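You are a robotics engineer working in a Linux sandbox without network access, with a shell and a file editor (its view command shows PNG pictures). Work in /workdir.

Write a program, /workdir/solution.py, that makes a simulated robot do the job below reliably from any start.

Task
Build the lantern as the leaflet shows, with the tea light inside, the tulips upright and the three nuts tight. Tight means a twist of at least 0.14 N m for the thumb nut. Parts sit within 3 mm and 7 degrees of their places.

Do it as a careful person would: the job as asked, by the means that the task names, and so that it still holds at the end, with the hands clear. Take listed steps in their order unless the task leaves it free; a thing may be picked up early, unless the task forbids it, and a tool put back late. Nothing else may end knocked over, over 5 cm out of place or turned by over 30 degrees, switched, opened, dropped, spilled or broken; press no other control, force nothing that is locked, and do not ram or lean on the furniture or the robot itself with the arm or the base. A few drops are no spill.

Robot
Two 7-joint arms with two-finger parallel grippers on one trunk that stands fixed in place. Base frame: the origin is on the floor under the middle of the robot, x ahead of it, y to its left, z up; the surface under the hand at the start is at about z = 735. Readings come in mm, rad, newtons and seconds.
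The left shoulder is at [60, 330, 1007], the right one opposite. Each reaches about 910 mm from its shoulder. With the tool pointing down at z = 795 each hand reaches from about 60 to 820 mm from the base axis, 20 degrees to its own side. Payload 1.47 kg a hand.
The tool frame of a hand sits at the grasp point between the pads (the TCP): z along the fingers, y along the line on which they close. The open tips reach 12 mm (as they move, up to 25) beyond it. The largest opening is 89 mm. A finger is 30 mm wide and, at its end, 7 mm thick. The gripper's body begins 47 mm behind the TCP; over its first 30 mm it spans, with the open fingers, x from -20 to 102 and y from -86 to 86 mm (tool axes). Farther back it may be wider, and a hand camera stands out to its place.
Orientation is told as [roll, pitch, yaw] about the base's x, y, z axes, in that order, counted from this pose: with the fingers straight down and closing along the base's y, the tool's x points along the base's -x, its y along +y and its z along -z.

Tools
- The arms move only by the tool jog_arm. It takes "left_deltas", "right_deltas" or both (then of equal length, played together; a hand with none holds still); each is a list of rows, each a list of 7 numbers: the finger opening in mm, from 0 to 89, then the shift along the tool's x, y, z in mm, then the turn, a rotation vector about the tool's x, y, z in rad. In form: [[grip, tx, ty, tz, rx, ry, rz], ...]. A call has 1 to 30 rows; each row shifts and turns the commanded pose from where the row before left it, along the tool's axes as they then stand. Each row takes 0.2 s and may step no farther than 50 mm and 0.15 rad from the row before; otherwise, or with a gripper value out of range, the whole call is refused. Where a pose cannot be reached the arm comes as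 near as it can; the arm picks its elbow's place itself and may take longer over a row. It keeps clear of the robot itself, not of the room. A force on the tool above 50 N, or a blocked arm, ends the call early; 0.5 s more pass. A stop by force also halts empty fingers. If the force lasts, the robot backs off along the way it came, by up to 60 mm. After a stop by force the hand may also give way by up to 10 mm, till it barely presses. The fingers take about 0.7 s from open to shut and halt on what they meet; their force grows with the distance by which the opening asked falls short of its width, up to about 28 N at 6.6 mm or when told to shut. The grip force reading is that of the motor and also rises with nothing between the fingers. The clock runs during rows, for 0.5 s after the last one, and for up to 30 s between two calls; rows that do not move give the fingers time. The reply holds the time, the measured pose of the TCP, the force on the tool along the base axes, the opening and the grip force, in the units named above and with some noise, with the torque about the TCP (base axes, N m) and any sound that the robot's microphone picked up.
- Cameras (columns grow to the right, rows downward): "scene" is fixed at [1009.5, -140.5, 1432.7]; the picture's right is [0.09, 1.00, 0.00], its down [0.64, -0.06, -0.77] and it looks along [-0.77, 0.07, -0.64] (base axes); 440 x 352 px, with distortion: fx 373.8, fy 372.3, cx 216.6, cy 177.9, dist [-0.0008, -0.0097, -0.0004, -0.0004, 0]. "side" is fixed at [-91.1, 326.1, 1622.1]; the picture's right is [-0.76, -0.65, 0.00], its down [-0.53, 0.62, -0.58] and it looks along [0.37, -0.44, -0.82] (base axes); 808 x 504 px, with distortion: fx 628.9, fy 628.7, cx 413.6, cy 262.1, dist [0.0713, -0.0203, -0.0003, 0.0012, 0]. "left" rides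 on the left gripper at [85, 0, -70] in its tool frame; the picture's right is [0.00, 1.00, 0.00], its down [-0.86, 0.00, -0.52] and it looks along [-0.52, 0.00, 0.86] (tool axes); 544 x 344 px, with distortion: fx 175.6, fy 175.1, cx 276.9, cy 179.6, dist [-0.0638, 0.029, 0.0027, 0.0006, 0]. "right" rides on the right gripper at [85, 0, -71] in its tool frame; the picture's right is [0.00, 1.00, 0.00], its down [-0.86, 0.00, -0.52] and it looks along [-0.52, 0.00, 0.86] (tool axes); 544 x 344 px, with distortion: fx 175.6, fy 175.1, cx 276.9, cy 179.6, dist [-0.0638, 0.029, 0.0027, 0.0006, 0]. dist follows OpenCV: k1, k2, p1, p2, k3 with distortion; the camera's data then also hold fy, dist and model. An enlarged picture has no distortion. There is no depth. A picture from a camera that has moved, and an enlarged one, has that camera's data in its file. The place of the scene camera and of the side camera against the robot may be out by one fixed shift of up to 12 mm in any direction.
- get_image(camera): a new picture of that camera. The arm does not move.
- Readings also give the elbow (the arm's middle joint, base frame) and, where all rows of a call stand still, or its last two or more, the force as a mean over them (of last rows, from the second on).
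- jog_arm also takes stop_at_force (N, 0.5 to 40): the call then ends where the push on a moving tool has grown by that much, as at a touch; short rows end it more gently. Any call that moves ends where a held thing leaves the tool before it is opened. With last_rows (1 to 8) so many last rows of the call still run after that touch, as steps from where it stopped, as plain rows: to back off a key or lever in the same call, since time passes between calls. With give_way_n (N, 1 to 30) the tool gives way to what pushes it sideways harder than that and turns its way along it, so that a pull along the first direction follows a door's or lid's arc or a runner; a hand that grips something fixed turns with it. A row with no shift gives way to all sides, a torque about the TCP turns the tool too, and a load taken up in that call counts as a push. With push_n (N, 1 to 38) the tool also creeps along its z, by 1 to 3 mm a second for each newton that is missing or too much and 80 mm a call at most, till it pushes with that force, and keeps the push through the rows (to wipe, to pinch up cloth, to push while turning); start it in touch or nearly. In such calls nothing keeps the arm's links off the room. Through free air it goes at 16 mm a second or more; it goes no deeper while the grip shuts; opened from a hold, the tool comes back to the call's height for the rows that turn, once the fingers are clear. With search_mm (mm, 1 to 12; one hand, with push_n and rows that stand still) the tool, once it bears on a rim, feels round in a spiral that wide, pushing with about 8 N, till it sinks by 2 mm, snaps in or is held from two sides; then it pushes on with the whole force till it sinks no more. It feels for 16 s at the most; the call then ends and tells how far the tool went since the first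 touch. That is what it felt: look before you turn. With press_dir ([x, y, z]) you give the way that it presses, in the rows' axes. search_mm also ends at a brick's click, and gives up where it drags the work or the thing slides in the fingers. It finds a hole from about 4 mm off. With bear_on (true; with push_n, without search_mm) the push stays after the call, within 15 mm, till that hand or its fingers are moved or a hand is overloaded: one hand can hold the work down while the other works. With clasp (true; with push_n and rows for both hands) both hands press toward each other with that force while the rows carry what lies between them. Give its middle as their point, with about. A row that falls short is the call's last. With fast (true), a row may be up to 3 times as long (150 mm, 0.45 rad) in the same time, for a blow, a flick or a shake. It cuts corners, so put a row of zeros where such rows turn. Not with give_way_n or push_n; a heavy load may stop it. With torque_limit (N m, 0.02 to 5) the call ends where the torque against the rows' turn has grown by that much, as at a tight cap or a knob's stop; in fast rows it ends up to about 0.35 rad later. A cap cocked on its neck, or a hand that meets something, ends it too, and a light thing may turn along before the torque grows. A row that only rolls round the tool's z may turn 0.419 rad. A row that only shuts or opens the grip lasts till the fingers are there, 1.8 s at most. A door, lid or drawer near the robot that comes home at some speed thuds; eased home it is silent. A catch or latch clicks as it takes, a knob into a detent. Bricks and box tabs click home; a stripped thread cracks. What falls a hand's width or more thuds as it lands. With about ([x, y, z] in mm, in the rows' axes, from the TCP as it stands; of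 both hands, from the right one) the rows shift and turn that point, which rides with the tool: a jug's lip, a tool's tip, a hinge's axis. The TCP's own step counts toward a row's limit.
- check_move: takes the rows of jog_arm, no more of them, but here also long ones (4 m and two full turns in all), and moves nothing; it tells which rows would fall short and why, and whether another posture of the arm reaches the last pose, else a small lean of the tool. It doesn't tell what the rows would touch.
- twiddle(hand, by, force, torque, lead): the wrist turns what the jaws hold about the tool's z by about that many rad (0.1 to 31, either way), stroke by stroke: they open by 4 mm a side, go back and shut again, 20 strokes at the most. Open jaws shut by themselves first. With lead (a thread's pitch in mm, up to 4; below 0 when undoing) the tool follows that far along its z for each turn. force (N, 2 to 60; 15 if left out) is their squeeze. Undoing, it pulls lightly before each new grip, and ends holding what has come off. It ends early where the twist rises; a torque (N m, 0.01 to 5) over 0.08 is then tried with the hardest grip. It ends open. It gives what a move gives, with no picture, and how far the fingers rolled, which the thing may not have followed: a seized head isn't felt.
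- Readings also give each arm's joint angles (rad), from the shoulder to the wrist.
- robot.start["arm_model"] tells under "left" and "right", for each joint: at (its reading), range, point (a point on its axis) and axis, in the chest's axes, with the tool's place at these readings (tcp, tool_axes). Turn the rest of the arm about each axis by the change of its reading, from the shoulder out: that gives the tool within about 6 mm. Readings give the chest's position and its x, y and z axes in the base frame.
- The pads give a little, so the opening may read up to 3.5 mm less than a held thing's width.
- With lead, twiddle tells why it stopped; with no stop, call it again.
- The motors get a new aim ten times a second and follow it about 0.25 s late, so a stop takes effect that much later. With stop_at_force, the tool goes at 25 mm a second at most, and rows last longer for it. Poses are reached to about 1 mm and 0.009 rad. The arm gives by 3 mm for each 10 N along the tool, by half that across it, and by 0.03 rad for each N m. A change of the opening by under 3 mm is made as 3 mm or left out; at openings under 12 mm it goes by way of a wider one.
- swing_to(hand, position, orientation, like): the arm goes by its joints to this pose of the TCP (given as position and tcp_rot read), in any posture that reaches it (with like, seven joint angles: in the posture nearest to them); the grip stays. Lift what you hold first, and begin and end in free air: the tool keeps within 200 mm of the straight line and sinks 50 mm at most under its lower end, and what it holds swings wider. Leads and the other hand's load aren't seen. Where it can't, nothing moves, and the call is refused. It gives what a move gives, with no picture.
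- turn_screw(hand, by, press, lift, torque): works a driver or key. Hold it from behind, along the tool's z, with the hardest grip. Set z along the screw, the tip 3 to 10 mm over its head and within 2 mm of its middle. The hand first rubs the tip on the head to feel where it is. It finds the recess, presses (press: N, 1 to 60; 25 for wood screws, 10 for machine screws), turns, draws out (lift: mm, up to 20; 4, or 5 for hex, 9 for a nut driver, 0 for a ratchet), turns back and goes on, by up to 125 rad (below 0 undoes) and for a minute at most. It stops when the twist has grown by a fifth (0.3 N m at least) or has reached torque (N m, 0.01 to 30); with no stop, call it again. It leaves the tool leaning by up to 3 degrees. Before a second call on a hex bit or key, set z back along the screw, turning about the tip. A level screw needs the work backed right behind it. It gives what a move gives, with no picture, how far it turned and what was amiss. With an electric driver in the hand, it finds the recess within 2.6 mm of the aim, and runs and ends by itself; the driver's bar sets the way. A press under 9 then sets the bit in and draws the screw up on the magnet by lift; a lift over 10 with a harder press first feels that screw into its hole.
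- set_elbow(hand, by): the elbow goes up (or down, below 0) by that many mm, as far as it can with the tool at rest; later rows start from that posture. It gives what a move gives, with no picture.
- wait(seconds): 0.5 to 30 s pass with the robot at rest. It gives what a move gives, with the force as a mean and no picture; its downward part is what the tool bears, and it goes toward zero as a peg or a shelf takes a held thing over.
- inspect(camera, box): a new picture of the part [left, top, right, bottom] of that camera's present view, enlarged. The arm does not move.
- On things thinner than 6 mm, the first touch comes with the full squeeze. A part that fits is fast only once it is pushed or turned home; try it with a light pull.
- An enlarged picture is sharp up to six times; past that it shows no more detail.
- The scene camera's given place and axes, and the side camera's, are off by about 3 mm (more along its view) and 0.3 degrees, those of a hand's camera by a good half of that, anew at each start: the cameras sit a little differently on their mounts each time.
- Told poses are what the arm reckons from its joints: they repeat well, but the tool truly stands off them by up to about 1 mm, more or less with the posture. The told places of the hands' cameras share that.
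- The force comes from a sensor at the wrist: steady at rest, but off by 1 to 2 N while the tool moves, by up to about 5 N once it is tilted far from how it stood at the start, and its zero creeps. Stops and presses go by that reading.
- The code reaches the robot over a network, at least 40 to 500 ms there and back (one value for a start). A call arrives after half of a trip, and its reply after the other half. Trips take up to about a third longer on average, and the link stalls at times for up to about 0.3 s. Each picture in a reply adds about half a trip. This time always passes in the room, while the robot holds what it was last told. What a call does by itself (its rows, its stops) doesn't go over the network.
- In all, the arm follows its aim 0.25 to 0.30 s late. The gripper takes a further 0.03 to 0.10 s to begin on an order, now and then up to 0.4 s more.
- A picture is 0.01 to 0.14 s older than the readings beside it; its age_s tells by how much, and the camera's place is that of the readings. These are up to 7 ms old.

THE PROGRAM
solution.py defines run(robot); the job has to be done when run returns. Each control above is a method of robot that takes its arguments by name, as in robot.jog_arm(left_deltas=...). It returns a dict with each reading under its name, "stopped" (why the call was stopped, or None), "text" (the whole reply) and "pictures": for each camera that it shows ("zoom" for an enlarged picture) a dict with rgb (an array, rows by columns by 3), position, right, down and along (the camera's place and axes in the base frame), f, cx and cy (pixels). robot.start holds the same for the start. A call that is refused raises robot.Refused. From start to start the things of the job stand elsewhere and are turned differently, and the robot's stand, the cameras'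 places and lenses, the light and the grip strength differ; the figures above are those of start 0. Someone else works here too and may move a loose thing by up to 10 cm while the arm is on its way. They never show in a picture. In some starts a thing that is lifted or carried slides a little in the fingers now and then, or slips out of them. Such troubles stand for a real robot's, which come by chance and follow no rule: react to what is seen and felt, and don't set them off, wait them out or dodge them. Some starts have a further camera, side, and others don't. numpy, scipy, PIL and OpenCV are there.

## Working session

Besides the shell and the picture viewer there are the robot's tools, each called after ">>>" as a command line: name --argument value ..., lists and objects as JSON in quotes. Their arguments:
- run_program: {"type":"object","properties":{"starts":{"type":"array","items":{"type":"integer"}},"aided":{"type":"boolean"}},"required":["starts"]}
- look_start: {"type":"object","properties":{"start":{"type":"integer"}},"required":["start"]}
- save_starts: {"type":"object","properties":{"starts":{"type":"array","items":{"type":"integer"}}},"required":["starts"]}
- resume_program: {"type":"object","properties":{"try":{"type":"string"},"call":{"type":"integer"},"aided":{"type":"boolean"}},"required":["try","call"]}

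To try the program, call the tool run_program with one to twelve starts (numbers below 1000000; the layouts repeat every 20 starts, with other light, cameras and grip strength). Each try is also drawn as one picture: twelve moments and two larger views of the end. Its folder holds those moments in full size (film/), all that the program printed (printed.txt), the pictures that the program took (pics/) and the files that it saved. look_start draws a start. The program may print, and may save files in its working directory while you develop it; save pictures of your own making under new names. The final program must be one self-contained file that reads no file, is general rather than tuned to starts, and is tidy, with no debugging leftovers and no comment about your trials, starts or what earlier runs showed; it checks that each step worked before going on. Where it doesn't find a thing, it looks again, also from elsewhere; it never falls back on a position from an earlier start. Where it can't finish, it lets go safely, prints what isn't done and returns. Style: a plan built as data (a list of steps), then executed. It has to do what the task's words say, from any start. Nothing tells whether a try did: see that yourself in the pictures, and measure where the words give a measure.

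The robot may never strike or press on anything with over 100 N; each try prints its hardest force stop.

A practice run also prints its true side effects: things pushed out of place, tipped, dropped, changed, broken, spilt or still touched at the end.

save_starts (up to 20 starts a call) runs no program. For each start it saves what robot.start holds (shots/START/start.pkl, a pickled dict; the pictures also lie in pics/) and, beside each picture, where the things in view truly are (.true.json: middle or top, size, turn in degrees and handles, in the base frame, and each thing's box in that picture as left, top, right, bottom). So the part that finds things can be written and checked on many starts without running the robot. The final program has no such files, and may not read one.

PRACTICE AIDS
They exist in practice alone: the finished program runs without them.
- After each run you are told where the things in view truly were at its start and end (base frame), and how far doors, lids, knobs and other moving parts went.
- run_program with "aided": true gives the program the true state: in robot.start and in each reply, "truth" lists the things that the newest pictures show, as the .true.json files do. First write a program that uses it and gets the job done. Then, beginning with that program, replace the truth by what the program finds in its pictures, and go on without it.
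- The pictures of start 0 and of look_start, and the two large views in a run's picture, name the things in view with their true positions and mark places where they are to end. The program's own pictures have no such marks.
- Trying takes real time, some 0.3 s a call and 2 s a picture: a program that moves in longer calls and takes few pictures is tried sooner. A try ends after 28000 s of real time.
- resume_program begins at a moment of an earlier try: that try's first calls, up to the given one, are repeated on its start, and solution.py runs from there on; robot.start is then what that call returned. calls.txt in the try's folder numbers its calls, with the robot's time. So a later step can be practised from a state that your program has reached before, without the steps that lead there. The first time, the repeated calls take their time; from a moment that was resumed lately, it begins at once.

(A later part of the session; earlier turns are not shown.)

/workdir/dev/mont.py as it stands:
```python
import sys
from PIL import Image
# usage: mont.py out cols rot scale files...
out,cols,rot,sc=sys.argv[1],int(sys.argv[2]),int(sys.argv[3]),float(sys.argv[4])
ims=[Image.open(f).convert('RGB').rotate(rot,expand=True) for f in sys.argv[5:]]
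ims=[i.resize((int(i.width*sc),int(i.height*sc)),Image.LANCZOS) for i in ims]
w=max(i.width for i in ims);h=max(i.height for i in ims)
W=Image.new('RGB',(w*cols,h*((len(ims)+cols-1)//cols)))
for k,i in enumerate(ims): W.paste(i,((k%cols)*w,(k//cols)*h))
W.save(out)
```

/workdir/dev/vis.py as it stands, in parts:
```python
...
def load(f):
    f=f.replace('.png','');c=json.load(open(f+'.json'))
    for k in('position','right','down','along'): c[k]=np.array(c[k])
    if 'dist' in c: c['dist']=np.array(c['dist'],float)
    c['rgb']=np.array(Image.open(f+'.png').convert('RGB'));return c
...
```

View /tmp/b.png

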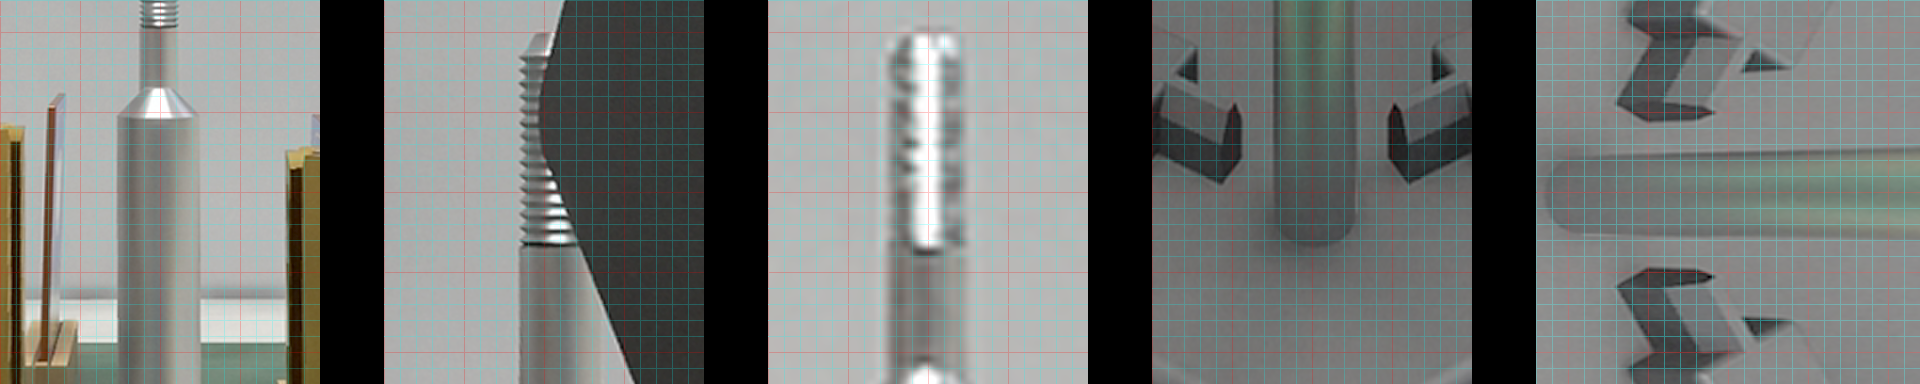

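```bash
cd /workdir; mkdir -p src
cat > src/00_head.py <<'E'
"""Builds the tulip lantern of the leaflet with a two-armed robot.

Parts are found by colour, measured by fitting their edges in the hand
cameras' pictures, and set in place by touch.  Lengths are in mm, poses are
4 x 4 matrices in the base frame, and a part's frame sits under its middle.
"""
from dataclasses import dataclass, field
from typing import Callable

import cv2
import numpy as np
from numpy.lib.stride_tricks import sliding_window_view
from scipy.ndimage import gaussian_filter1d
from scipy.optimize import least_squares
from scipy.spatial.transform import Rotation


class Trouble(Exception):
    """An attempt went wrong; the step may be tried again."""


class Dropped(Trouble):
    """The part has left the fingers."""


# ---------------------------------------------------------------- geometry

X, Y, Z = np.eye(3)
FINGERS_DOWN = np.diag([-1.0, 1.0, -1.0, 1.0])


def unit(v):
    return v / np.maximum(np.linalg.norm(v, axis=-1, keepdims=True), 1e-9)


def shift(*v):
    pose = np.eye(4)
    pose[:3, 3] = np.hstack(v)
    return pose


def twist(vector):
    pose = np.eye(4)
    pose[:3, :3] = Rotation.from_rotvec(vector).as_matrix()
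    return pose


def turn(axis, degrees):
    return twist(unit(np.asarray(axis, float)) * np.radians(degrees))


def attitude(pose):
    return shift(-pose[:3, 3]) @ pose


def inverse(pose):
    return np.linalg.inv(pose)


def apply(pose, points):
    return np.asarray(points, float) @ pose[:3, :3].T + pose[:3, 3]


def raised(pose, height):
    return shift(0, 0, height) @ pose


def about(point, rotation):
    return shift(point) @ rotation @ shift(-np.asarray(point, float))


def rotation_vector(pose):
    return Rotation.from_matrix(pose[:3, :3]).as_rotvec()


def distance(a, b):
    return float(np.linalg.norm(np.asarray(a, float) - b))


def angle(a, b):
    return float(np.degrees(np.arccos(np.clip(unit(a) @ unit(b), -1, 1))))


def heading(v):
    return float(np.degrees(np.arctan2(v[1], v[0])))


def direction(degrees):
    return turn(Z, degrees)[:3, 0]


def wrap(degrees, period=360):
    return (degrees + period / 2) % period - period / 2


def align(a, b):
    """The shortest rotation that takes direction a to direction b."""
    return turn(np.cross(a, b) + 1e-8 * X, angle(a, b))


def pointing(yaw, lean=0.0):
    """Tool attitude with the fingers down; a positive lean lifts the camera."""
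    return turn(Z, yaw) @ turn(Y, lean) @ FINGERS_DOWN


E
cat > src/20_vision.py <<'E'
# ------------------------------------------------------------------ vision

class View:
    """One picture with its camera; hand cameras also know the fingers in it."""

    def __init__(self, picture, tool=None, opening=None, mount=np.eye(4)):
        self.rgb = np.asarray(picture["rgb"], np.float32)
        self.focal = np.array([picture["f"], picture.get("fy", picture["f"])])
        self.middle = np.array([picture["cx"], picture["cy"]]) - 0.5
        self.lens = np.asarray(picture.get("dist", np.zeros(5)), float)
        axes = np.column_stack([picture[k] for k in ("right", "down", "along")])
        self.told = shift(picture["position"]) @ twist(rotation_vector(axes))
        self.pose = self.told @ mount
        self.tool, self.opening = tool, opening

    @property
    def eye(self):
        return self.pose[:3, 3]

    def project(self, points):
        p = (np.asarray(points, float) - self.eye) @ self.pose[:3, :3]
        x, y = np.moveaxis(p[..., :2] / np.maximum(p[..., 2:], 1.0), -1, 0)
        k1, k2, p1, p2, k3 = self.lens
        r2 = np.minimum(x * x + y * y, 9.0)
        radial = 1 + r2 * (k1 + r2 * (k2 + r2 * k3))
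        bent = np.stack([x * radial + 2 * p1 * x * y + p2 * (r2 + 2 * x * x),
                         y * radial + 2 * p2 * x * y + p1 * (r2 + 2 * y * y)], -1)
        return bent * self.focal + self.middle

    def on_level(self, pixel, z):
        """Where the ray through a pixel meets the height z."""
        seen = ((np.asarray(pixel, float) - self.middle) / self.focal).reshape(1, 1, 2)
        ray = self.pose[:3, :3] @ np.append(cv2.undistortPoints(seen, np.eye(3), self.lens), 1)
        return self.eye + ray * (z - self.eye[2]) / ray[2]

    def pixels_per_mm(self, point):
        return self.focal[0] / max((point - self.eye) @ self.pose[:3, 2], 1.0)

    def shows(self, points):
        """Which points lie in the picture and not behind the gripper."""
        uv = self.project(points)
        shown = np.all((uv > 3) & (uv < np.array(self.rgb.shape[1::-1]) - 4), -1)
        if self.tool is not None:
            eye = apply(inverse(self.tool), self.eye)
            rays = apply(inverse(self.tool), points) - eye + 1e-9
            for low, high in gripper_boxes(self.opening)[:-1]:
                a, b = (low - eye) / rays, (high - eye) / rays
                enter, leave = np.minimum(a, b).max(-1), np.maximum(a, b).min(-1)
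                shown &= (enter > leave) | (enter > 1) | (leave < 0)
        return shown

    def sample(self, uv):
        uv = np.asarray(uv, np.float32)
        return cv2.remap(self.rgb, uv[..., 0], uv[..., 1], cv2.INTER_LINEAR,
                         borderMode=cv2.BORDER_REPLICATE)

    def outline(self, edges, pose, count):
        """Evenly spread points on the visible edges, their pixels and normals."""
        rays = apply(inverse(pose), self.eye) - edges[:, 0:3]
        first, second = ((edges[:, k:k + 3] * rays).sum(1) > 0 for k in (6, 9))
        edges = edges[np.where(edges[:, 12] > 0, first | second, first ^ second)]
        edges = edges[self.shows(apply(pose, edges[:, 0:3]))]
        points = apply(pose, edges[:, 0:3])
        uv = self.project(points)
        along = self.project(points + edges[:, 3:6] @ pose[:3, :3].T) - uv
        if len(points) > count:
            run = np.cumsum(np.linalg.norm(along, axis=1))
            pick = np.searchsorted(run, (np.arange(count) + 0.5) * run[-1] / count)
            points, uv, along = points[pick], uv[pick], along[pick]
        return points, uv, unit(along[:, ::-1] * [1, -1])

    def edge_offsets(self, uv, normals, reach):
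        """How far along each normal the picture has an edge, and how clearly."""
        span = int(reach) + 4
        steps = np.arange(-span, span + 1)
        lines = uv[:, None] + steps[:, None] * normals[:, None]
        along = (normals[:, ::-1] * [1, -1])[:, None]
        strips = np.array([self.sample(lines + k * along) for k in (-2, -1, 0, 1, 2)])
        across = np.linalg.norm(gaussian_filter1d(strips.mean(0), 1.0, 1, order=1), axis=2)
        slant = np.linalg.norm(gaussian_filter1d(strips[3:].mean(0) - strips[:2].mean(0), 1.0, 1),
                               axis=2) / 3
        left, mid, right = across[:, :-2], across[:, 1:-1], across[:, 2:]
        steps = steps[1:-1]
        peak = (mid >= left) & (mid > right) & (np.abs(steps) <= reach)
        strength = np.maximum(mid - slant[:, 1:-1], 0) * peak
        best = np.argmax(np.sqrt(strength) * np.exp(-(steps / reach) ** 2), 1)
        a, b, c, strength = (v[np.arange(len(uv)), best] for v in (left, mid, right, strength))
        fine = np.clip(0.5 * (a - c) / np.minimum(a - 2 * b + c, -1e-6), -0.5, 0.5)
        return steps[best] + fine, strength ** 2 / (strength ** 2 + EDGE_CONTRAST ** 2)

    def edge_field(self, scale):
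        """Edge directions (doubled angles) of the picture shrunk by a scale."""
        small = cv2.resize(self.rgb, None, fx=scale, fy=scale, interpolation=cv2.INTER_AREA)
        small = cv2.GaussianBlur(small, (0, 0), 0.7)
        gx, gy = (cv2.Scharr(small, cv2.CV_32F, k, 1 - k) / 32 for k in (1, 0))
        xx, yy, xy = (gx * gx).sum(2), (gy * gy).sum(2), (gx * gy).sum(2)
        energy = 0.5 * (xx + yy + cv2.dilate(xx + yy, np.ones((3, 3))))
        return np.stack([xx - yy, 2 * xy]) / (energy + (1.5 * EDGE_CONTRAST) ** 2)


def sweep(view, edges, poses, middle, reach, grain):
    """Slides each pose over the picture; gives (score, moved pose), best first."""
    centres = [apply(pose, middle) for pose in poses]
    density = view.pixels_per_mm(np.mean(centres, 0))
    scale = min(1.0, 1 / (density * grain))
    span = max(1, int(reach * density * scale))
    padded = np.pad(view.edge_field(scale), [(0, 0), (span, span + 2), (span, span + 2)])
    windows = sliding_window_view(padded, (2 * span + 1, 2 * span + 1), (1, 2))
    found = []
    for pose, centre in zip(poses, centres):
        _, uv, n = view.outline(edges, pose, 160)
        if len(uv) < 20:
            continue
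        u, v = np.rint((uv + 0.5) * scale - 0.5).astype(int).T
        doubled = np.float32([n[:, 0] ** 2 - n[:, 1] ** 2, 2 * n[:, 0] * n[:, 1]])
        scores = np.tensordot(doubled, windows[:, v, u], 2) / len(uv)
        row, column = np.unravel_index(scores.argmax(), scores.shape)
        pixel = view.project(centre) + np.array([column - span, row - span]) / scale
        found.append((float(scores.max()), shift(view.on_level(pixel, centre[2]) - centre) @ pose))
    return sorted(found, key=lambda item: -item[0])


def edge_equations(view, edges, pose, reach):
    """Per edge point: place, direction and size of its misfit (mm), and weight."""
    points, uv, normals = view.outline(edges, pose, 400)
    if len(points) < 10:
        return np.zeros((0, 3)), np.zeros((0, 3)), np.zeros(0), np.zeros(0)
    slope = np.stack([((view.project(points + 0.1 * axis) - uv) * normals).sum(1) / 0.1
                      for axis in (X, Y, Z)], 1)
    density = np.linalg.norm(slope, axis=1)
    reach = max(2.0, reach * np.median(density))
    offsets, clarity = view.edge_offsets(uv, normals, reach)
    weights = clarity / (1 + (2.5 * offsets / reach) ** 2) ** 2
    return points, unit(slope), offsets / density, weights / len(points)


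def refine(views, edges, pose, middle, freedom, axes=np.eye(4), reach=2.0):
    """Fits a pose to the edges in the views; gives (share of edges met, pose).

    freedom tells how far the pose may well be off, along (mm) and about
    (degrees) the given axes.
    """
    sigma = np.r_[freedom[:3], np.radians(freedom[3:])]
    frame, moved, score = axes[:3, :3], np.zeros(6), 0.0
    for window in np.geomspace(reach, 0.5, 8).tolist() + [0.5] * 3:
        centre = apply(pose, middle)
        normal, pull, score = np.diag(sigma ** -2), -moved / sigma ** 2, 0.0
        for view in views:
            points, ways, misfit, weights = edge_equations(view, edges, pose, window)
            rows = np.hstack([ways @ frame, np.cross(points - centre, ways) @ frame])
            weighted = rows.T * weights / FIT_NOISE ** 2
            normal, pull = normal + weighted @ rows, pull + weighted @ misfit
            score += weights.sum() / len(views)
        step = np.linalg.solve(normal, pull)
        moved += step
        pose = shift(frame @ step[:3]) @ about(centre, twist(frame @ step[3:])) @ pose
    return score, pose


def fit_mount(views, edges, poses):
    """The camera's error on its mount, from views of one thing that stood still."""
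    sigma = np.r_[[50.0] * 3, 0.003, 0.003, 1.0, [1.5] * 3, [0.003] * 3]
    jitter = np.diag(np.r_[[0.15] * 3, [0.0005] * 3] ** 2)
    centre = poses[0][:3, 3]
    normal, pull = np.diag(sigma ** -2), np.zeros(12)
    for view, pose in zip(views, poses):
        points, ways, _, weights = edge_equations(view, edges, pose, 0.5)
        rows = np.hstack([ways, np.cross(points - centre, ways)])
        trust = inverse(inverse(rows.T * weights @ rows) * (3 * FIT_NOISE) ** 2 + jitter)
        frame = view.pose[:3, :3]
        lever = np.cross(frame.T, centre - view.eye).T
        model = np.hstack([np.eye(6), -np.block([[frame, lever], [0 * frame, frame]])])
        seen = np.r_[pose[:3, 3] - centre, rotation_vector(pose @ inverse(poses[0]))]
        normal, pull = normal + model.T @ trust @ model, pull + model.T @ trust @ seen
    best = np.linalg.solve(normal, pull)
    pose = shift(best[:3]) @ about(centre, twist(best[3:6])) @ poses[0]
    return shift(best[6:9]) @ twist(best[9:]), pose


E
cat > src/30_hand.py <<'E'
# ------------------------------------------------------------------- hands

class Hand:
    """One arm with its gripper and camera."""

    def __init__(self, robot, name):
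        self.robot, self.name = robot, name
        self.side = 1 if name == "left" else -1
        self.yaw = 180 - 90 * self.side
        self.model = {k: np.array(v) for k, v in robot.start["arm_model"][name].items()}
        self.chest = shift(robot.start["chest position"])
        self.shoulder = apply(self.chest, self.model["point"][0])
        self.mount = np.eye(4)
        self.load = None
        self.reading = robot.start
        self.aim, self.grip = self.pose, min(self.opening, WIDE_OPEN)
        self.wide = View(robot.get_image(camera=name)["pictures"][name])
        self.camera = inverse(self.pose) @ self.wide.told

    @property
    def pose(self):
        rotation = Rotation.from_euler("xyz", self.reading[self.name + "_tcp_rot"])
        position = self.reading[self.name + "_position"]
        return shift(position) @ twist(rotation.as_rotvec()) @ FINGERS_DOWN

    @property
    def opening(self):
        return float(self.reading[self.name + "_width"])

    @property
    def force(self):
        return np.array(self.reading[self.name + "_force"], float)

    def note(self, reply):
        """Takes in a reply, and follows the robot where it has reset its aim."""
        self.reading = reply
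        error = inverse(self.aim) @ self.pose
        if (reply["stopped"] or np.linalg.norm(error[:3, 3]) > 4
                or np.linalg.norm(rotation_vector(error)) > 0.03):
            self.aim = self.pose
        if self.load is not None and self.opening < self.load - min(6.0, 0.6 * self.load):
            self.load = None
            raise Dropped("it slipped out of the fingers")
        return reply["stopped"]

    def forward(self, joints):
        """The tool's pose and the elbow's place at the given joint angles."""
        model, chain = self.model, [self.chest]
        for point, axis, change in zip(model["point"], unit(model["axis"]), joints - model["at"]):
            chain.append(chain[-1] @ about(point, twist(axis * change)))
        tool = shift(model["tcp"])
        tool[:3, :3] = model["tool_axes"].T
        return chain[-1] @ tool, apply(chain[3], model["point"][3])

    def posture(self, pose):
        """Joint angles for a pose with the elbow up and tucked in, or None."""
        def errors(joints):
            tool, elbow = self.forward(joints)
            jut = max(0.0, self.side * (elbow[1] - self.shoulder[1]) + ELBOW_TUCK)
            return np.r_[tool[:3, 3] - pose[:3, 3], 100 * rotation_vector(tool @ inverse(pose)),
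                         0.05 * jut, 0.5 * joints[2]]

        low, high = self.model["range"].T + [[0.12], [-0.12]]
        bearing = heading(pose[:3, 3] - self.shoulder)
        roll = wrap(heading(pose[:3, 1]) + 90 - bearing)
        first = [-self.side * np.radians(bearing), 0.0, 0.0, 2.0, 0.0, 1.2, np.radians(roll)]
        first[6] *= self.side
        fit = least_squares(errors, np.clip(first, low + 0.01, high - 0.01), bounds=(low, high),
                            max_nfev=40, ftol=1e-4)
        return fit.x if np.linalg.norm(fit.fun[:6]) < 1.0 else None

    def swing(self, pose):
        """Goes by the joints, which also puts the elbow back where it belongs."""
        joints = self.posture(pose)
        if joints is None:
            raise Trouble("the place is out of reach")
        angles = Rotation.from_matrix((pose @ FINGERS_DOWN)[:3, :3]).as_euler("xyz")
        try:
            reply = self.robot.swing_to(hand=self.name, position=pose[:3, 3].tolist(),
                                        orientation=angles.tolist(), like=joints.tolist())
        except self.robot.Refused as refusal:
            raise Trouble(f"the arm cannot swing there ({refusal})") from None
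        self.aim = pose
        if self.note(reply):
            raise Trouble(reply["stopped"])

    def rows_to(self, pose, pace):
        step = inverse(self.aim) @ pose
        spin = rotation_vector(step)
        count = int(np.ceil(max(np.linalg.norm(step[:3, 3]) / pace, np.linalg.norm(spin) / 0.13, 1)))
        rows = [[self.grip, *(step[:3, 3] @ twist(spin * k / count)[:3, :3] / count), *spin / count]
                for k in range(count)]
        self.aim = pose
        return rows

    def still(self, count):
        return [[self.grip, 0, 0, 0, 0, 0, 0]] * count

    def jog(self, rows, **options):
        """Plays rows; tells why they were stopped, or None."""
        for first in range(0, len(rows), 30):
            deltas = {self.name + "_deltas": np.array(rows[first:first + 30], float).tolist()}
            if self.note(self.robot.jog_arm(**deltas, **options)):
                return self.reading["stopped"]
        return None

    def move(self, *poses, pace=40.0):
        """Goes through free air along straight lines."""
        stopped = self.jog([row for pose in poses for row in self.rows_to(pose, pace) + self.still(1)])
        if stopped or distance(self.pose[:3, 3], poses[-1][:3, 3]) > 5:
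            raise Trouble(stopped or "the arm fell short")

    def feel(self, pose, force, pace=1.0):
        """Goes toward a pose until it touches something; tells whether it did."""
        return bool(self.jog(self.rows_to(pose, pace), stop_at_force=force))

    def set_grip(self, opening):
        self.grip = float(np.clip(opening, 0, WIDE_OPEN))
        self.jog(self.still(2))

    def look(self, point=None, radius=None):
        """A picture: the whole view, or enlarged on a ball round a point."""
        if point is None:
            reply, camera = self.robot.get_image(camera=self.name), self.name
        else:
            self.wide.pose = self.pose @ self.camera
            ray = unit(point - self.wide.eye)
            across = unit(np.cross(self.wide.pose[:3, 1], ray))
            rim = radius * np.array([across, np.cross(ray, across)])
            uv = self.wide.project(point + np.vstack([rim, -rim]))
            size = np.array(self.wide.rgb.shape[1::-1], float)
            half = size / 2 * np.clip((np.ptp(uv, axis=0) / size).max(), 1 / 6, 0.9)
            centre = np.clip((uv.min(0) + uv.max(0)) / 2, half, size - half)
            box = [int(v) for v in np.r_[centre - half, centre + half]]
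            reply, camera = self.robot.inspect(camera=self.name, box=box), "zoom"
        if self.name + "_position" in reply:
            self.note(reply)
        return View(reply["pictures"][camera], self.pose, self.opening, self.mount)

    def viewpoint(self, point, stance, slant, away):
        """The tool pose that has a point so far from the camera, so far off the tool's z."""
        ray = turn(Y, -slant)[:3, 2]
        return shift(point) @ stance @ shift(-self.camera[:3, 3] - away * ray)


E
cat > src/10_parts.py <<'E'
# ------------------------------------------------------- the robot's sizes

WIDE_OPEN = 89.0
ELBOW_TUCK = 25.0
EDGE_CONTRAST = 2.0
FIT_NOISE = 0.03


def fingertip(opening):
    """How far the finger tips reach beyond the TCP; they swing on 55 mm links."""
    return np.sqrt(55.0 ** 2 - (opening / 2 - 8.5) ** 2) - 30.0


def gripper_boxes(opening):
    """Boxes (low, high) in the tool's frame: fingers, body and, last, the camera."""
    pad, tip = opening / 2, fingertip(opening)
    finger = [((-16, pad, tip - 22), (16, pad + 10, tip)),
              ((-16, pad, tip - 42), (16, pad + 17, tip - 22)),
              ((-13, pad + 4, -47), (13, pad + 42, tip - 42))]
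    boxes = [np.sort(np.array(box, float) * [1, side, 1], 0) for box in finger for side in (1, -1)]
    return boxes + [np.array([(-22.0, -60, -77), (22, 60, -47)]),
                    np.array([(-60.0, -70, -220), (45, 70, -77)]),
                    np.array([(20.0, -25, -130), (104, 25, -47)])]


# ------------------------------------------------------------ edge models

def polygon(sides, first=0.0):
    return np.array([direction(first + 360 * k / sides)[:2] for k in range(sides)])


def rectangle(length, width):
    return np.array([(1, -1), (1, 1), (-1, 1), (-1, -1)]) * [length / 2, width / 2]


CIRCLE, HEXAGON = polygon(40), polygon(6)


def lathe(profile, section=CIRCLE):
    """Edge samples of a body whose section is scaled along a (scale, z) profile.

    The profile has the body on its left, and its two ends only give the faces
    next to the first and last rim.  A row holds a point, its piece of edge,
    the normals of the faces that meet there, and 1 if they meet sharply.
    """
    rims = np.array([[(*(scale * corner), z) for corner in section] for scale, z in profile])
    sides = np.pad(np.roll(section, -1, 0) - section, [(0, 0), (0, 1)])
    faces = unit(np.cross(sides, np.diff(rims, axis=0)))
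    lines = [(rims[k, j - 1], rims[k, j], faces[k - 1, j - 1], faces[k, j - 1])
             for k in range(1, len(rims) - 1) for j in range(len(section))]
    lines += [(rims[k, j], rims[k + 1, j], faces[k, j - 1], faces[k, j])
              for k in range(1, len(rims) - 2) for j in range(len(section))]
    rows = []
    for a, b, first, second in lines:
        count = int(np.ceil(distance(a, b) / 2.0)) if first @ second < 0.99999 else 0
        rows += [np.r_[a + (b - a) * (k + 0.5) / count, (b - a) / count, first, second,
                       first @ second < 0.9] for k in range(count)]
    return np.array(rows)


def rim(scale, z, section=CIRCLE):
    """The outline of a face that looks up, or of a hole in it."""
    edges = lathe([(scale, z - 1), (scale, z), (0, z)], section)
    edges[:, 6:9] = Z
    return edges


def block(scale, low, high, section=CIRCLE):
    return lathe([(0, low), (scale, low), (scale, high), (0, high)], section)


def placed(pose, edges):
    vectors = edges[:, 3:12].reshape(-1, 3, 3) @ pose[:3, :3].T
    return np.hstack([apply(pose, edges[:, :3]), vectors.reshape(-1, 9), edges[:, 12:]])


def around(edges, radius, angles=range(0, 360, 60)):
    return np.vstack([placed(turn(Z, a) @ shift(radius, 0, 0), edges) for a in angles])


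def both_ends(edges, height):
    return np.vstack([edges, placed(about([0, 0, height / 2], turn(X, 180)), edges)])


E
cat > dev/rec.py <<'E'


# ---- dev recorder
import pickle as _pk
class _Rec:
    def __init__(s,robot): s.r=robot; s.start=robot.start; s.Refused=robot.Refused; s.log=[('start',{},robot.start)]
    def __getattr__(s,n):
        f=getattr(s.r,n)
        def g(**kw):
            try: r=f(**kw)
            except s.Refused as e:
                s.log.append((n,kw,str(e))); print('REFUSED',n,e); raise
            s.log.append((n,kw,r))
            for k in r:
                if 'leant' in k or 'sound' in k or 'heard' in k: print('   !! call',len(s.log)-1,k,r[k])
            return r
        return g
_run=run
def run(robot):
    R=_Rec(robot); globals()['_R']=R
    try: _run(R)
    finally:
        for n,kw,r in R.log:
            if isinstance(r,dict):
                for p in r.get('pictures',{}).values():
                    if p['rgb'].ndim==3: p['rgb']=cv2.imencode('.png',p['rgb'])[1].ravel()
        _pk.dump(R.log,open('log.pkl','wb'))
E
cat > dev/build.sh <<'E'
#!/bin/bash
cd /workdir; cat src/*.py "$@" > solution.py; cat src/*.py > dev/sol.py; python3 -c "import ast;ast.parse(open('solution.py').read())"
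E
chmod +x dev/build.sh
cat > dev/t1.py <<'E'
def run(robot):
    np.set_printoptions(suppress=True,linewidth=200,precision=2)
    L,R=Hand(robot,'left'),Hand(robot,'right')
    T={}
    for t in robot.start['truth']: T.setdefault(t['name'],[]).append(np.array(t['centre']))
    P=sorted(T['corner post'],key=lambda p:p[0]);B=np.array([P[0][0]+140,P[0][1]-128,747])
    def st(h): print(h.name[0],len(_R.log)-1,h.pose[:3,3]-h.aim[:3,3],np.array(h.reading[h.name+'_joint angles']),h.reading[h.name+'_elbow'])
    R.swing(shift(330,-330,1050)@pointing(270));st(R)
    def go(h,p,yaw,lean,sl,d,rad,sw=False):
        V=h.viewpoint(p,pointing(yaw,lean),sl,d)
        if h.posture(V) is None: print('no reach',p,yaw);return
        (h.swing if sw else h.move)(V);st(h);return h.look(p,rad)
    for h in (L,R):
        s=h.side;c=B+[0,0,50]
        go(h,c,h.yaw,0,10,260,100,True)
        go(h,c,h.yaw,0,20,210,95)
        go(h,c,h.yaw-60*s,0,15,200,95)
        go(h,c,h.yaw,30,15,220,95)
        go(h,c,h.yaw,-20,18,240,95)
        go(h,c,h.yaw+90*s,0,15,200,95)
        go(h,c,h.yaw+180*s,0,15,200,95)
        go(h,c,h.yaw+90*s,0,15,300,100)
        go(h,c,h.yaw,0,0,200,35)
        if h is L:
            c=P[2]+[0,0,42]
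            go(h,c,h.yaw,0,10,260,20,True)
            for a in ((0,0,0,140),(0,0,28,170),(-60,0,15,150),(0,30,15,170),(0,-20,18,220),(90,0,15,150),(180,0,15,150),(90,0,15,280)):
                go(h,c,h.yaw+a[0],*a[1:],15)
            c=np.array([P[0][0]+26,P[0][1]+200,800])
            go(h,c,h.yaw,0,10,250,50,True)
            go(h,c,h.yaw,0,25,170,50)
            h.move(raised(h.aim,100))
            h.swing(shift(330,B[1]+300,1080)@pointing(90));st(h)
    h=R
    for n,rad in (('candle cup',32),('tea light',30),('top ring',85),('lantern roof',60)):
        c=T[n][0]
        go(h,c,270,0,10,300,150,True)
        go(h,c,270,0,5,200,rad)
        go(h,c,270,-15,25,290,rad)
        go(h,c,200,0,25,230,rad)
        h.move(raised(h.aim,60))
    go(h,c,320,-35,30,300,rad)
E
dev/build.sh dev/t1.py dev/rec.py; python3 - <<'E'
import sys,pickle,time; sys.path.insert(0,'dev')
from sol import *
np.set_printoptions(suppress=True,precision=2)
class Rb:
    start=pickle.load(open('shots/0/start.pkl','rb'))
    def get_image(s,camera): return s.start
for n in('left','right'):
    h=Hand(Rb(),n);print(h.camera[:3,3])
    for p in ([306,278,900],[626,278,900],[420,-50,950],[330,250,1080],[330,400,1080],[570,50,950]):
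        p=np.array(p)*[1,h.side,1];t=time.time();q=h.posture(shift(p)@pointing(h.yaw));print(n,p,q,None if q is None else h.forward(q)[1],round(time.time()-t,2))
E
```

```text
[ 85.2   0.6 -70.1]
left [306 278 900] [-0.06 -0.76  0.27  2.85  0.22  1.04 -1.55] [-103.04  305.03 1254.95] 0.02
left [626 278 900] [ 0.2   0.39 -0.12  1.73  0.05  1.03 -1.51] [ 217.97  305.04 1258.21] 0.02
left [420 -50 950] [ 0.81  0.19 -0.    1.85  0.    1.1  -0.76] [ 133.94  251.82 1284.7 ] 0.01
left [ 330  250 1080] [-0.08 -0.7   0.25  2.3   0.16  1.53 -1.47] [ -87.84  304.99 1264.3 ] 0.02
left [ 330  400 1080] [-0.25 -0.68 -0.    2.3  -0.    1.52 -1.82] [ -78.63  293.93 1268.09] 0.04
left [570  50 950] [ 0.5   0.39  0.    1.58  0.    1.17 -1.07] [ 200.33  252.83 1258.09] 0.02
[ 84.66   0.4  -70.37]
right [ 306 -278  900] [-0.06 -0.76  0.27  2.85  0.22  1.04 -1.55] [-103.22 -305.23 1254.73] 0.02
right [ 626 -278  900] [ 0.2   0.39 -0.12  1.73  0.05  1.03 -1.51] [ 217.85 -305.24 1258.19] 0.02
right [420  50 950] [ 0.81  0.19 -0.    1.85 -0.    1.1  -0.76] [ 133.86 -252.04 1284.64] 0.02
right [ 330 -250 1080] [-0.08 -0.7   0.25  2.3   0.16  1.53 -1.47] [ -87.88 -305.19 1264.18] 0.02
right [ 330 -400 1080] [-0.25 -0.68 -0.    2.3  -0.    1.52 -1.82] [ -78.69 -294.13 1267.96] 0.04
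right [570 -50 950] [ 0.5   0.39 -0.    1.58  0.    1.17 -1.07] [ 200.24 -253.03 1258.04] 0.02
```

>>> run_program --starts '[0,7]' --aided true

```text
start 0: the program crashed; ended at 109 s after 77 calls; force stops 0; side effects: none; picture: runs/007_start0/film.png
truly, at the start (base frame, mm): candle cup middle [221.0, -188.0, 752.0], turned -177.0 degrees; tea light middle [303.0, -31.0, 757.0], turned -139.0 degrees; corner post middle [280.0, 78.0, 789.0], turned -90.0 degrees; corner post middle [300.0, 128.0, 789.0], turned -90.0 degrees; corner post middle [365.0, 78.0, 789.0], turned -90.0 degrees; corner post middle [385.0, 128.0, 789.0], turned -90.0 degrees; corner post middle [450.0, 78.0, 789.0], turned -90.0 degrees; corner post middle [470.0, 128.0, 789.0], turned -90.0 degrees; blue tulip panel middle [286.0, 198.0, 786.0], turned -90.0 degrees; yellow tulip panel middle [306.0, 278.0, 786.0], turned -90.0 degrees; blue tulip panel middle [391.0, 278.0, 786.0], turned -90.0 degrees; yellow tulip panel middle [371.0, 198.0, 786.0], turned -90.0 degrees; blue tulip panel middle [456.0, 198.0, 786.0], turned -90.0 degrees; yellow tulip panel middle [476.0, 278.0, 786.0], turned -90.0 degrees; top ring middle [459.0, -259.0, 751.0], turned -5.0 degrees; lantern roof middle [450.0, -404.0, 772.0], turned -103.0 degrees
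truly, at the end (base frame, mm): candle cup middle [221.0, -188.0, 752.0], turned -177.0 degrees; tea light middle [303.0, -31.0, 757.0], turned -139.0 degrees; corner post middle [280.0, 78.0, 789.0], turned -90.0 degrees; corner post middle [300.0, 128.0, 789.0], turned -90.0 degrees; corner post middle [365.0, 78.0, 789.0], turned -90.0 degrees; corner post middle [385.0, 128.0, 789.0], turned -90.0 degrees; corner post middle [450.0, 78.0, 789.0], turned -90.0 degrees; corner post middle [470.0, 128.0, 789.0], turned -90.0 degrees; blue tulip panel middle [286.0, 198.0, 786.0], turned -90.0 degrees; yellow tulip panel middle [306.0, 278.0, 786.0], turned -90.0 degrees; blue tulip panel middle [391.0, 278.0, 786.0], turned -90.0 degrees; yellow tulip panel middle [371.0, 198.0, 786.0], turned -90.0 degrees; blue tulip panel middle [456.0, 198.0, 786.0], turned -90.0 degrees; yellow tulip panel middle [476.0, 278.0, 786.0], turned -90.0 degrees; top ring middle [459.0, -259.0, 751.0], turned -5.0 degrees; lantern roof middle [450.0, -404.0, 772.0], turned -103.0 degrees
 1.4   2.27  0.59  1.05  1.89] [-7.1, 199.1, 1265.8]
l 38 [0.23 0.5  0.44] [-0.22 -0.47  0.77  2.17  0.33  1.34  0.41] [-28.9, 272.9, 1284.9]
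l 40 [ 0.3   0.41 -0.5 ] [-0.12 -0.83  0.12  2.68  0.09  1.29 -1.62] [-120.0, 303.0, 1243.1]
l 42 [-0.6  -0.15 -0.17] [-0.04 -0.73  0.21  2.89  0.17  0.97 -1.55] [-96.1, 313.0, 1260.0]
l 45 [ 0.1 -0.2  0.4] [-0.08 -0.7   0.24  2.29  0.15  1.53 -1.46] [-88.1, 306.1, 1264.0]
r 46 [-0.1   0.61 -0.18] [ 0.11 -0.15  0.46  2.14  0.07  1.13 -1.03] [60.8, -306.1, 1304.1]
r 48 [-0.3   0.14 -0.17] [ 0.14 -0.03  0.5   2.2   0.02  0.96 -0.94] [94.0, -300.0, 1301.1]
r 50 [ 0.34 -0.18 -0.12] [ 0.12  0.06  0.48  2.12 -0.03  0.97 -2.  ] [120.0, -298.1, 1297.0]
r 52 [-0.4   0.45  0.17] [-0.01 -0.21  0.27  2.51  0.78  0.85 -1.85] [49.0, -315.9, 1304.0]
r 54 [-0.2   0.15 -0.12] [ 0.26  0.33  0.68  1.73 -0.41  1.46 -0.52] [182.0, -263.9, 1271.0]
r 56 [-0.2  -1.1  -0.52] [ 0.15 -0.09  0.54  2.27  0.06  0.95  0.66] [75.0, -300.2, 1303.0]
r 58 [-0.2  -0.1  -0.32] [ 0.18  0.09  0.55  2.09 -0.05  0.97  2.32] [124.0, -291.0, 1294.8]
r 60 [-0.39 -0.6  -0.91] [ 0.17 -0.11  0.48  2.01  0.05  1.23  0.63] [70.2, -303.8, 1303.2]
r 62 [-0.5  -0.14 -1.13] [ 0.14 -0.16  0.35  2.33  0.07  0.96 -1.12] [59.0, -312.1, 1304.0]
r 64 [-0.3   0.36  0.13] [-0.02 -1.19  0.41  2.76  0.38  1.54 -1.45] [-193.9, -302.0, 1161.2]
r 66 [-0.3  -0.67 -0.67] [ 0.02 -1.24  0.46  3.06  0.44  1.31 -1.52] [-202.0, -311.1, 1145.8]
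r 68 [ 0.1   0.37 -0.24] [-0.1  -0.84  0.99  2.52  0.48  1.39 -1.06] [-133.6, -267.0, 1223.8]
r 70 [ 0.07 -0.41 -0.38] [-0.19 -1.22  0.84  2.88  0.79  1.4  -0.34] [-190.0, -242.0, 1141.9]
r 73 [-0.2   0.16 -0.17] [ 0.11 -0.48  0.63  2.37  0.3   1.19 -1.  ] [-41.0, -309.1, 1286.1]
r 75 [-0.5  -0.57  0.03] [ 0.12 -0.43  0.64  2.63  0.32  0.89 -1.06] [-26.1, -308.9, 1290.9]
Traceback (most recent call last):
  File "solution.py", line 576, in run
    try: _run(R)
         ~~~~^^^
  File "solution.py", line 552, in run
    go(h,c,270,-15,25,290,rad)
    ~~^^^^^^^^^^^^^^^^^^^^^^^^
  File "solution.py", line 525, in go
    (h.swing if sw else h.move)(V);st(h);return h.look(p,rad)
    ~~~~~~~~~~~~~~~~~~~~~~~~~~~^^^
  File "solution.py", line 479, in move
    raise Trouble(stopped or "the arm fell short")
<run_path>.Trouble: the arm fell short

start 7: the program ran to its end; ended at 136 s after 101 calls; force stops 0; side effects: none; picture: runs/007_start7/film.png
truly, at the start (base frame, mm): candle cup middle [370.0, -156.0, 751.0], turned -104.0 degrees; tea light middle [406.0, -31.0, 757.0], turned 35.0 degrees; corner post middle [430.0, 128.0, 789.0], turned -90.0 degrees; corner post middle [450.0, 178.0, 789.0], turned -90.0 degrees; corner post middle [515.0, 128.0, 789.0], turned -90.0 degrees; corner post middle [535.0, 178.0, 789.0], turned -90.0 degrees; corner post middle [600.0, 128.0, 789.0], turned -90.0 degrees; corner post middle [620.0, 178.0, 789.0], turned -90.0 degrees; blue tulip panel middle [436.0, 248.0, 786.0], turned -90.0 degrees; yellow tulip panel middle [456.0, 328.0, 786.0], turned -90.0 degrees; blue tulip panel middle [541.0, 328.0, 786.0], turned -90.0 degrees; yellow tulip panel middle [521.0, 248.0, 786.0], turned -90.0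 degrees; blue tulip panel middle [606.0, 248.0, 786.0], turned -90.0 degrees; yellow tulip panel middle [626.0, 328.0, 786.0], turned -90.0 degrees; top ring middle [580.0, -197.0, 751.0], turned -90.0 degrees; lantern roof middle [555.0, -337.0, 772.0], turned -90.0 degrees
truly, at the end (base frame, mm): candle cup middle [370.0, -156.0, 751.0], turned -104.0 degrees; tea light middle [406.0, -31.0, 757.0], turned 35.0 degrees; corner post middle [430.0, 128.0, 789.0], turned -90.0 degrees; corner post middle [450.0, 178.0, 789.0], turned -90.0 degrees; corner post middle [515.0, 128.0, 789.0], turned -90.0 degrees; corner post middle [535.0, 178.0, 789.0], turned -90.0 degrees; corner post middle [600.0, 128.0, 789.0], turned -90.0 degrees; corner post middle [620.0, 178.0, 789.0], turned -90.0 degrees; blue tulip panel middle [436.0, 248.0, 786.0], turned -90.0 degrees; yellow tulip panel middle [456.0, 328.0, 786.0], turned -90.0 degrees; blue tulip panel middle [541.0, 328.0, 786.0], turned -90.0 degrees; yellow tulip panel middle [521.0, 248.0, 786.0], turned -90.0 degrees; blue tulip panel middle [606.0, 248.0, 786.0], turned -90.0 degrees; yellow tulip panel middle [626.0, 328.0, 786.0], turned -90.0 degrees; top ring middle [580.0, -197.0, 751.0], turned -90.0 degrees; lantern roof middle [555.0, -337.0, 772.0], turned -90.0 degrees

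l 45 [ 0.2 -0.3  0.2] [-0.12 -0.72  0.15  2.32  0.1   1.53 -1.57] [-92.9, 304.0, 1261.0]
r 46 [ 0.2  -1.39  0.02] [ 0.5   0.39  0.02  1.48 -0.01  1.27 -1.05] [201.0, -252.0, 1257.0]
r 48 [ 0.3  -0.07 -0.37] [ 0.53  0.48  0.04  1.52 -0.02  1.14 -1.  ] [215.9, -237.1, 1242.1]
r 50 [0.02 0.74 0.38] [ 0.37  0.58  0.21  1.39 -0.13  1.19 -2.02] [244.9, -245.0, 1224.0]
r 52 [ 0.    0.01 -0.46] [ 0.07  0.29  0.23  1.95  0.59  0.85 -1.67] [193.0, -309.0, 1272.0]
r 54 [-0.1   0.08 -0.19] [ 0.73  0.93  0.01  0.71 -0.27  1.74 -0.84] [256.9, -152.0, 1141.8]
r 56 [-0.21  0.3  -0.22] [ 0.72  0.41 -0.14  1.65  0.07  1.09  0.56] [188.1, -226.9, 1254.9]
r 58 [ 0.1   0.11 -0.32] [ 0.88  0.6  -0.36  1.39  0.22  1.19  2.06] [205.9, -184.1, 1220.9]
r 60 [-0.09  0.6  -0.41] [ 0.71  0.45 -0.17  1.31  0.08  1.38  0.54] [197.9, -223.9, 1248.0]
r 62 [ 0.4  -0.04 -0.43] [ 0.43  0.36  0.02  1.7  -0.01  1.09 -1.12] [196.9, -266.0, 1263.0]
r 64 [-0.4  -0.44 -0.27] [-0.01 -0.49  0.38  2.44  0.19  1.16 -1.31] [-33.8, -310.0, 1289.1]
r 66 [ 0.2  -0.17  0.33] [-0.02 -0.38  0.36  2.67  0.18  0.84 -1.38] [-2.1, -310.1, 1296.9]
r 68 [ 0.3  -0.06  0.26] [ 0.05 -0.04  0.74  2.18 -0.17  1.18 -0.71] [85.0, -293.2, 1301.0]
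r 70 [-0.27 -0.21 -0.48] [-0.14 -0.28  0.64  2.52  0.22  0.87 -0.01] [23.2, -292.9, 1299.9]
r 73 [-0.2  -0.04 -0.07] [ 0.2  -0.13  0.44  2.13  0.06  1.13 -0.96] [65.1, -306.1, 1304.0]
r 75 [-0.2  -0.47 -0.77] [ 0.18 -0.07  0.41  2.37  0.04  0.84 -1.01] [83.8, -305.1, 1303.2]
r 77 [ 0.2  -0.06 -0.24] [ 0.47  0.39  0.53  1.66 -0.35  1.37 -0.48] [186.0, -235.9, 1259.8]
r 79 [ 0.23 -0.11  0.12] [ 0.33  0.09  0.38  2.16 -0.04  0.9   0.39] [125.0, -286.9, 1293.9]
r 82 [ 0.1  -0.84 -0.37] [ 0.24  0.19 -0.05  1.78  0.01  1.16 -1.39] [165.1, -306.9, 1285.0]
r 84 [ 0.    0.13 -0.47] [ 0.19  0.28 -0.07  1.96  0.02  0.91 -1.46] [188.9, -309.0, 1274.0]
r 86 [-0.1   0.34 -0.14] [ 0.49  0.45  0.    1.55 -0.24  1.27 -0.99] [214.0, -248.0, 1248.0]
r 88 [ 0.43 -0.21 -0.28] [ 0.43  0.35 -0.2   1.83  0.08  0.97 -0.15] [198.8, -278.1, 1265.0]
r 91 [-0.1  -0.04  0.13] [ 0.82  0.12 -0.95  1.87  0.1   1.2  -1.73] [135.0, -311.0, 1294.0]
r 93 [ 0.   -0.57 -0.07] [ 0.69  0.27 -0.89  2.02  0.25  0.96 -1.9 ] [171.1, -292.1, 1281.0]
r 95 [-0.2   0.04 -0.14] [ 1.1   0.26 -0.91  1.9  -0.05  1.13 -1.35] [145.9, -252.9, 1282.0]
r 97 [-0.17 -0.51 -0.18] [ 0.96  0.34 -1.06  1.98  0.35  1.02 -0.61] [168.1, -255.1, 1274.0]
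r 100 [-0.13  0.28 -0.34] [ 1.35 -0.4  -0.82  2.64 -1.17  0.97 -1.09] [80.0, -416.1, 1291.0]
```

```bash
cd /workdir; ls runs; grep -h -E '!!|reach|REFU' runs/007_start0/printed.txt runs/008_start7/printed.txt; ls -la runs/007_start0; python3 dev/mont.py /tmp/a.png 8 0 0.42 runs/007_start0/pics/*zoom.png
```

```text
002_start0
003_start1
004_start1
005_start0
006_start4
007_start0
007_start7
total 11944
drwxr-xr-x 4 agent agent     4096 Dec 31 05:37 .
drwxr-xr-x 9 agent agent     4096 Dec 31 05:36 ..
-rw-r--r-- 1 agent agent     1390 Jan  1  1970 calls.txt
drwxr-xr-x 2 agent agent     4096 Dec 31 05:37 film
-rw-r--r-- 1 agent agent  1291558 Jan  1  1970 film.png
-rw-r--r-- 1 agent agent 10882283 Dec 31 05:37 log.pkl
drwxr-xr-x 2 agent agent     4096 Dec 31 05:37 pics
-rw-r--r-- 1 agent agent     4072 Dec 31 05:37 printed.txt
-rw-r--r-- 1 agent agent    24969 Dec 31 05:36 solution.pygrep: runs/008_start7/printed.txt: No such file or directory
```

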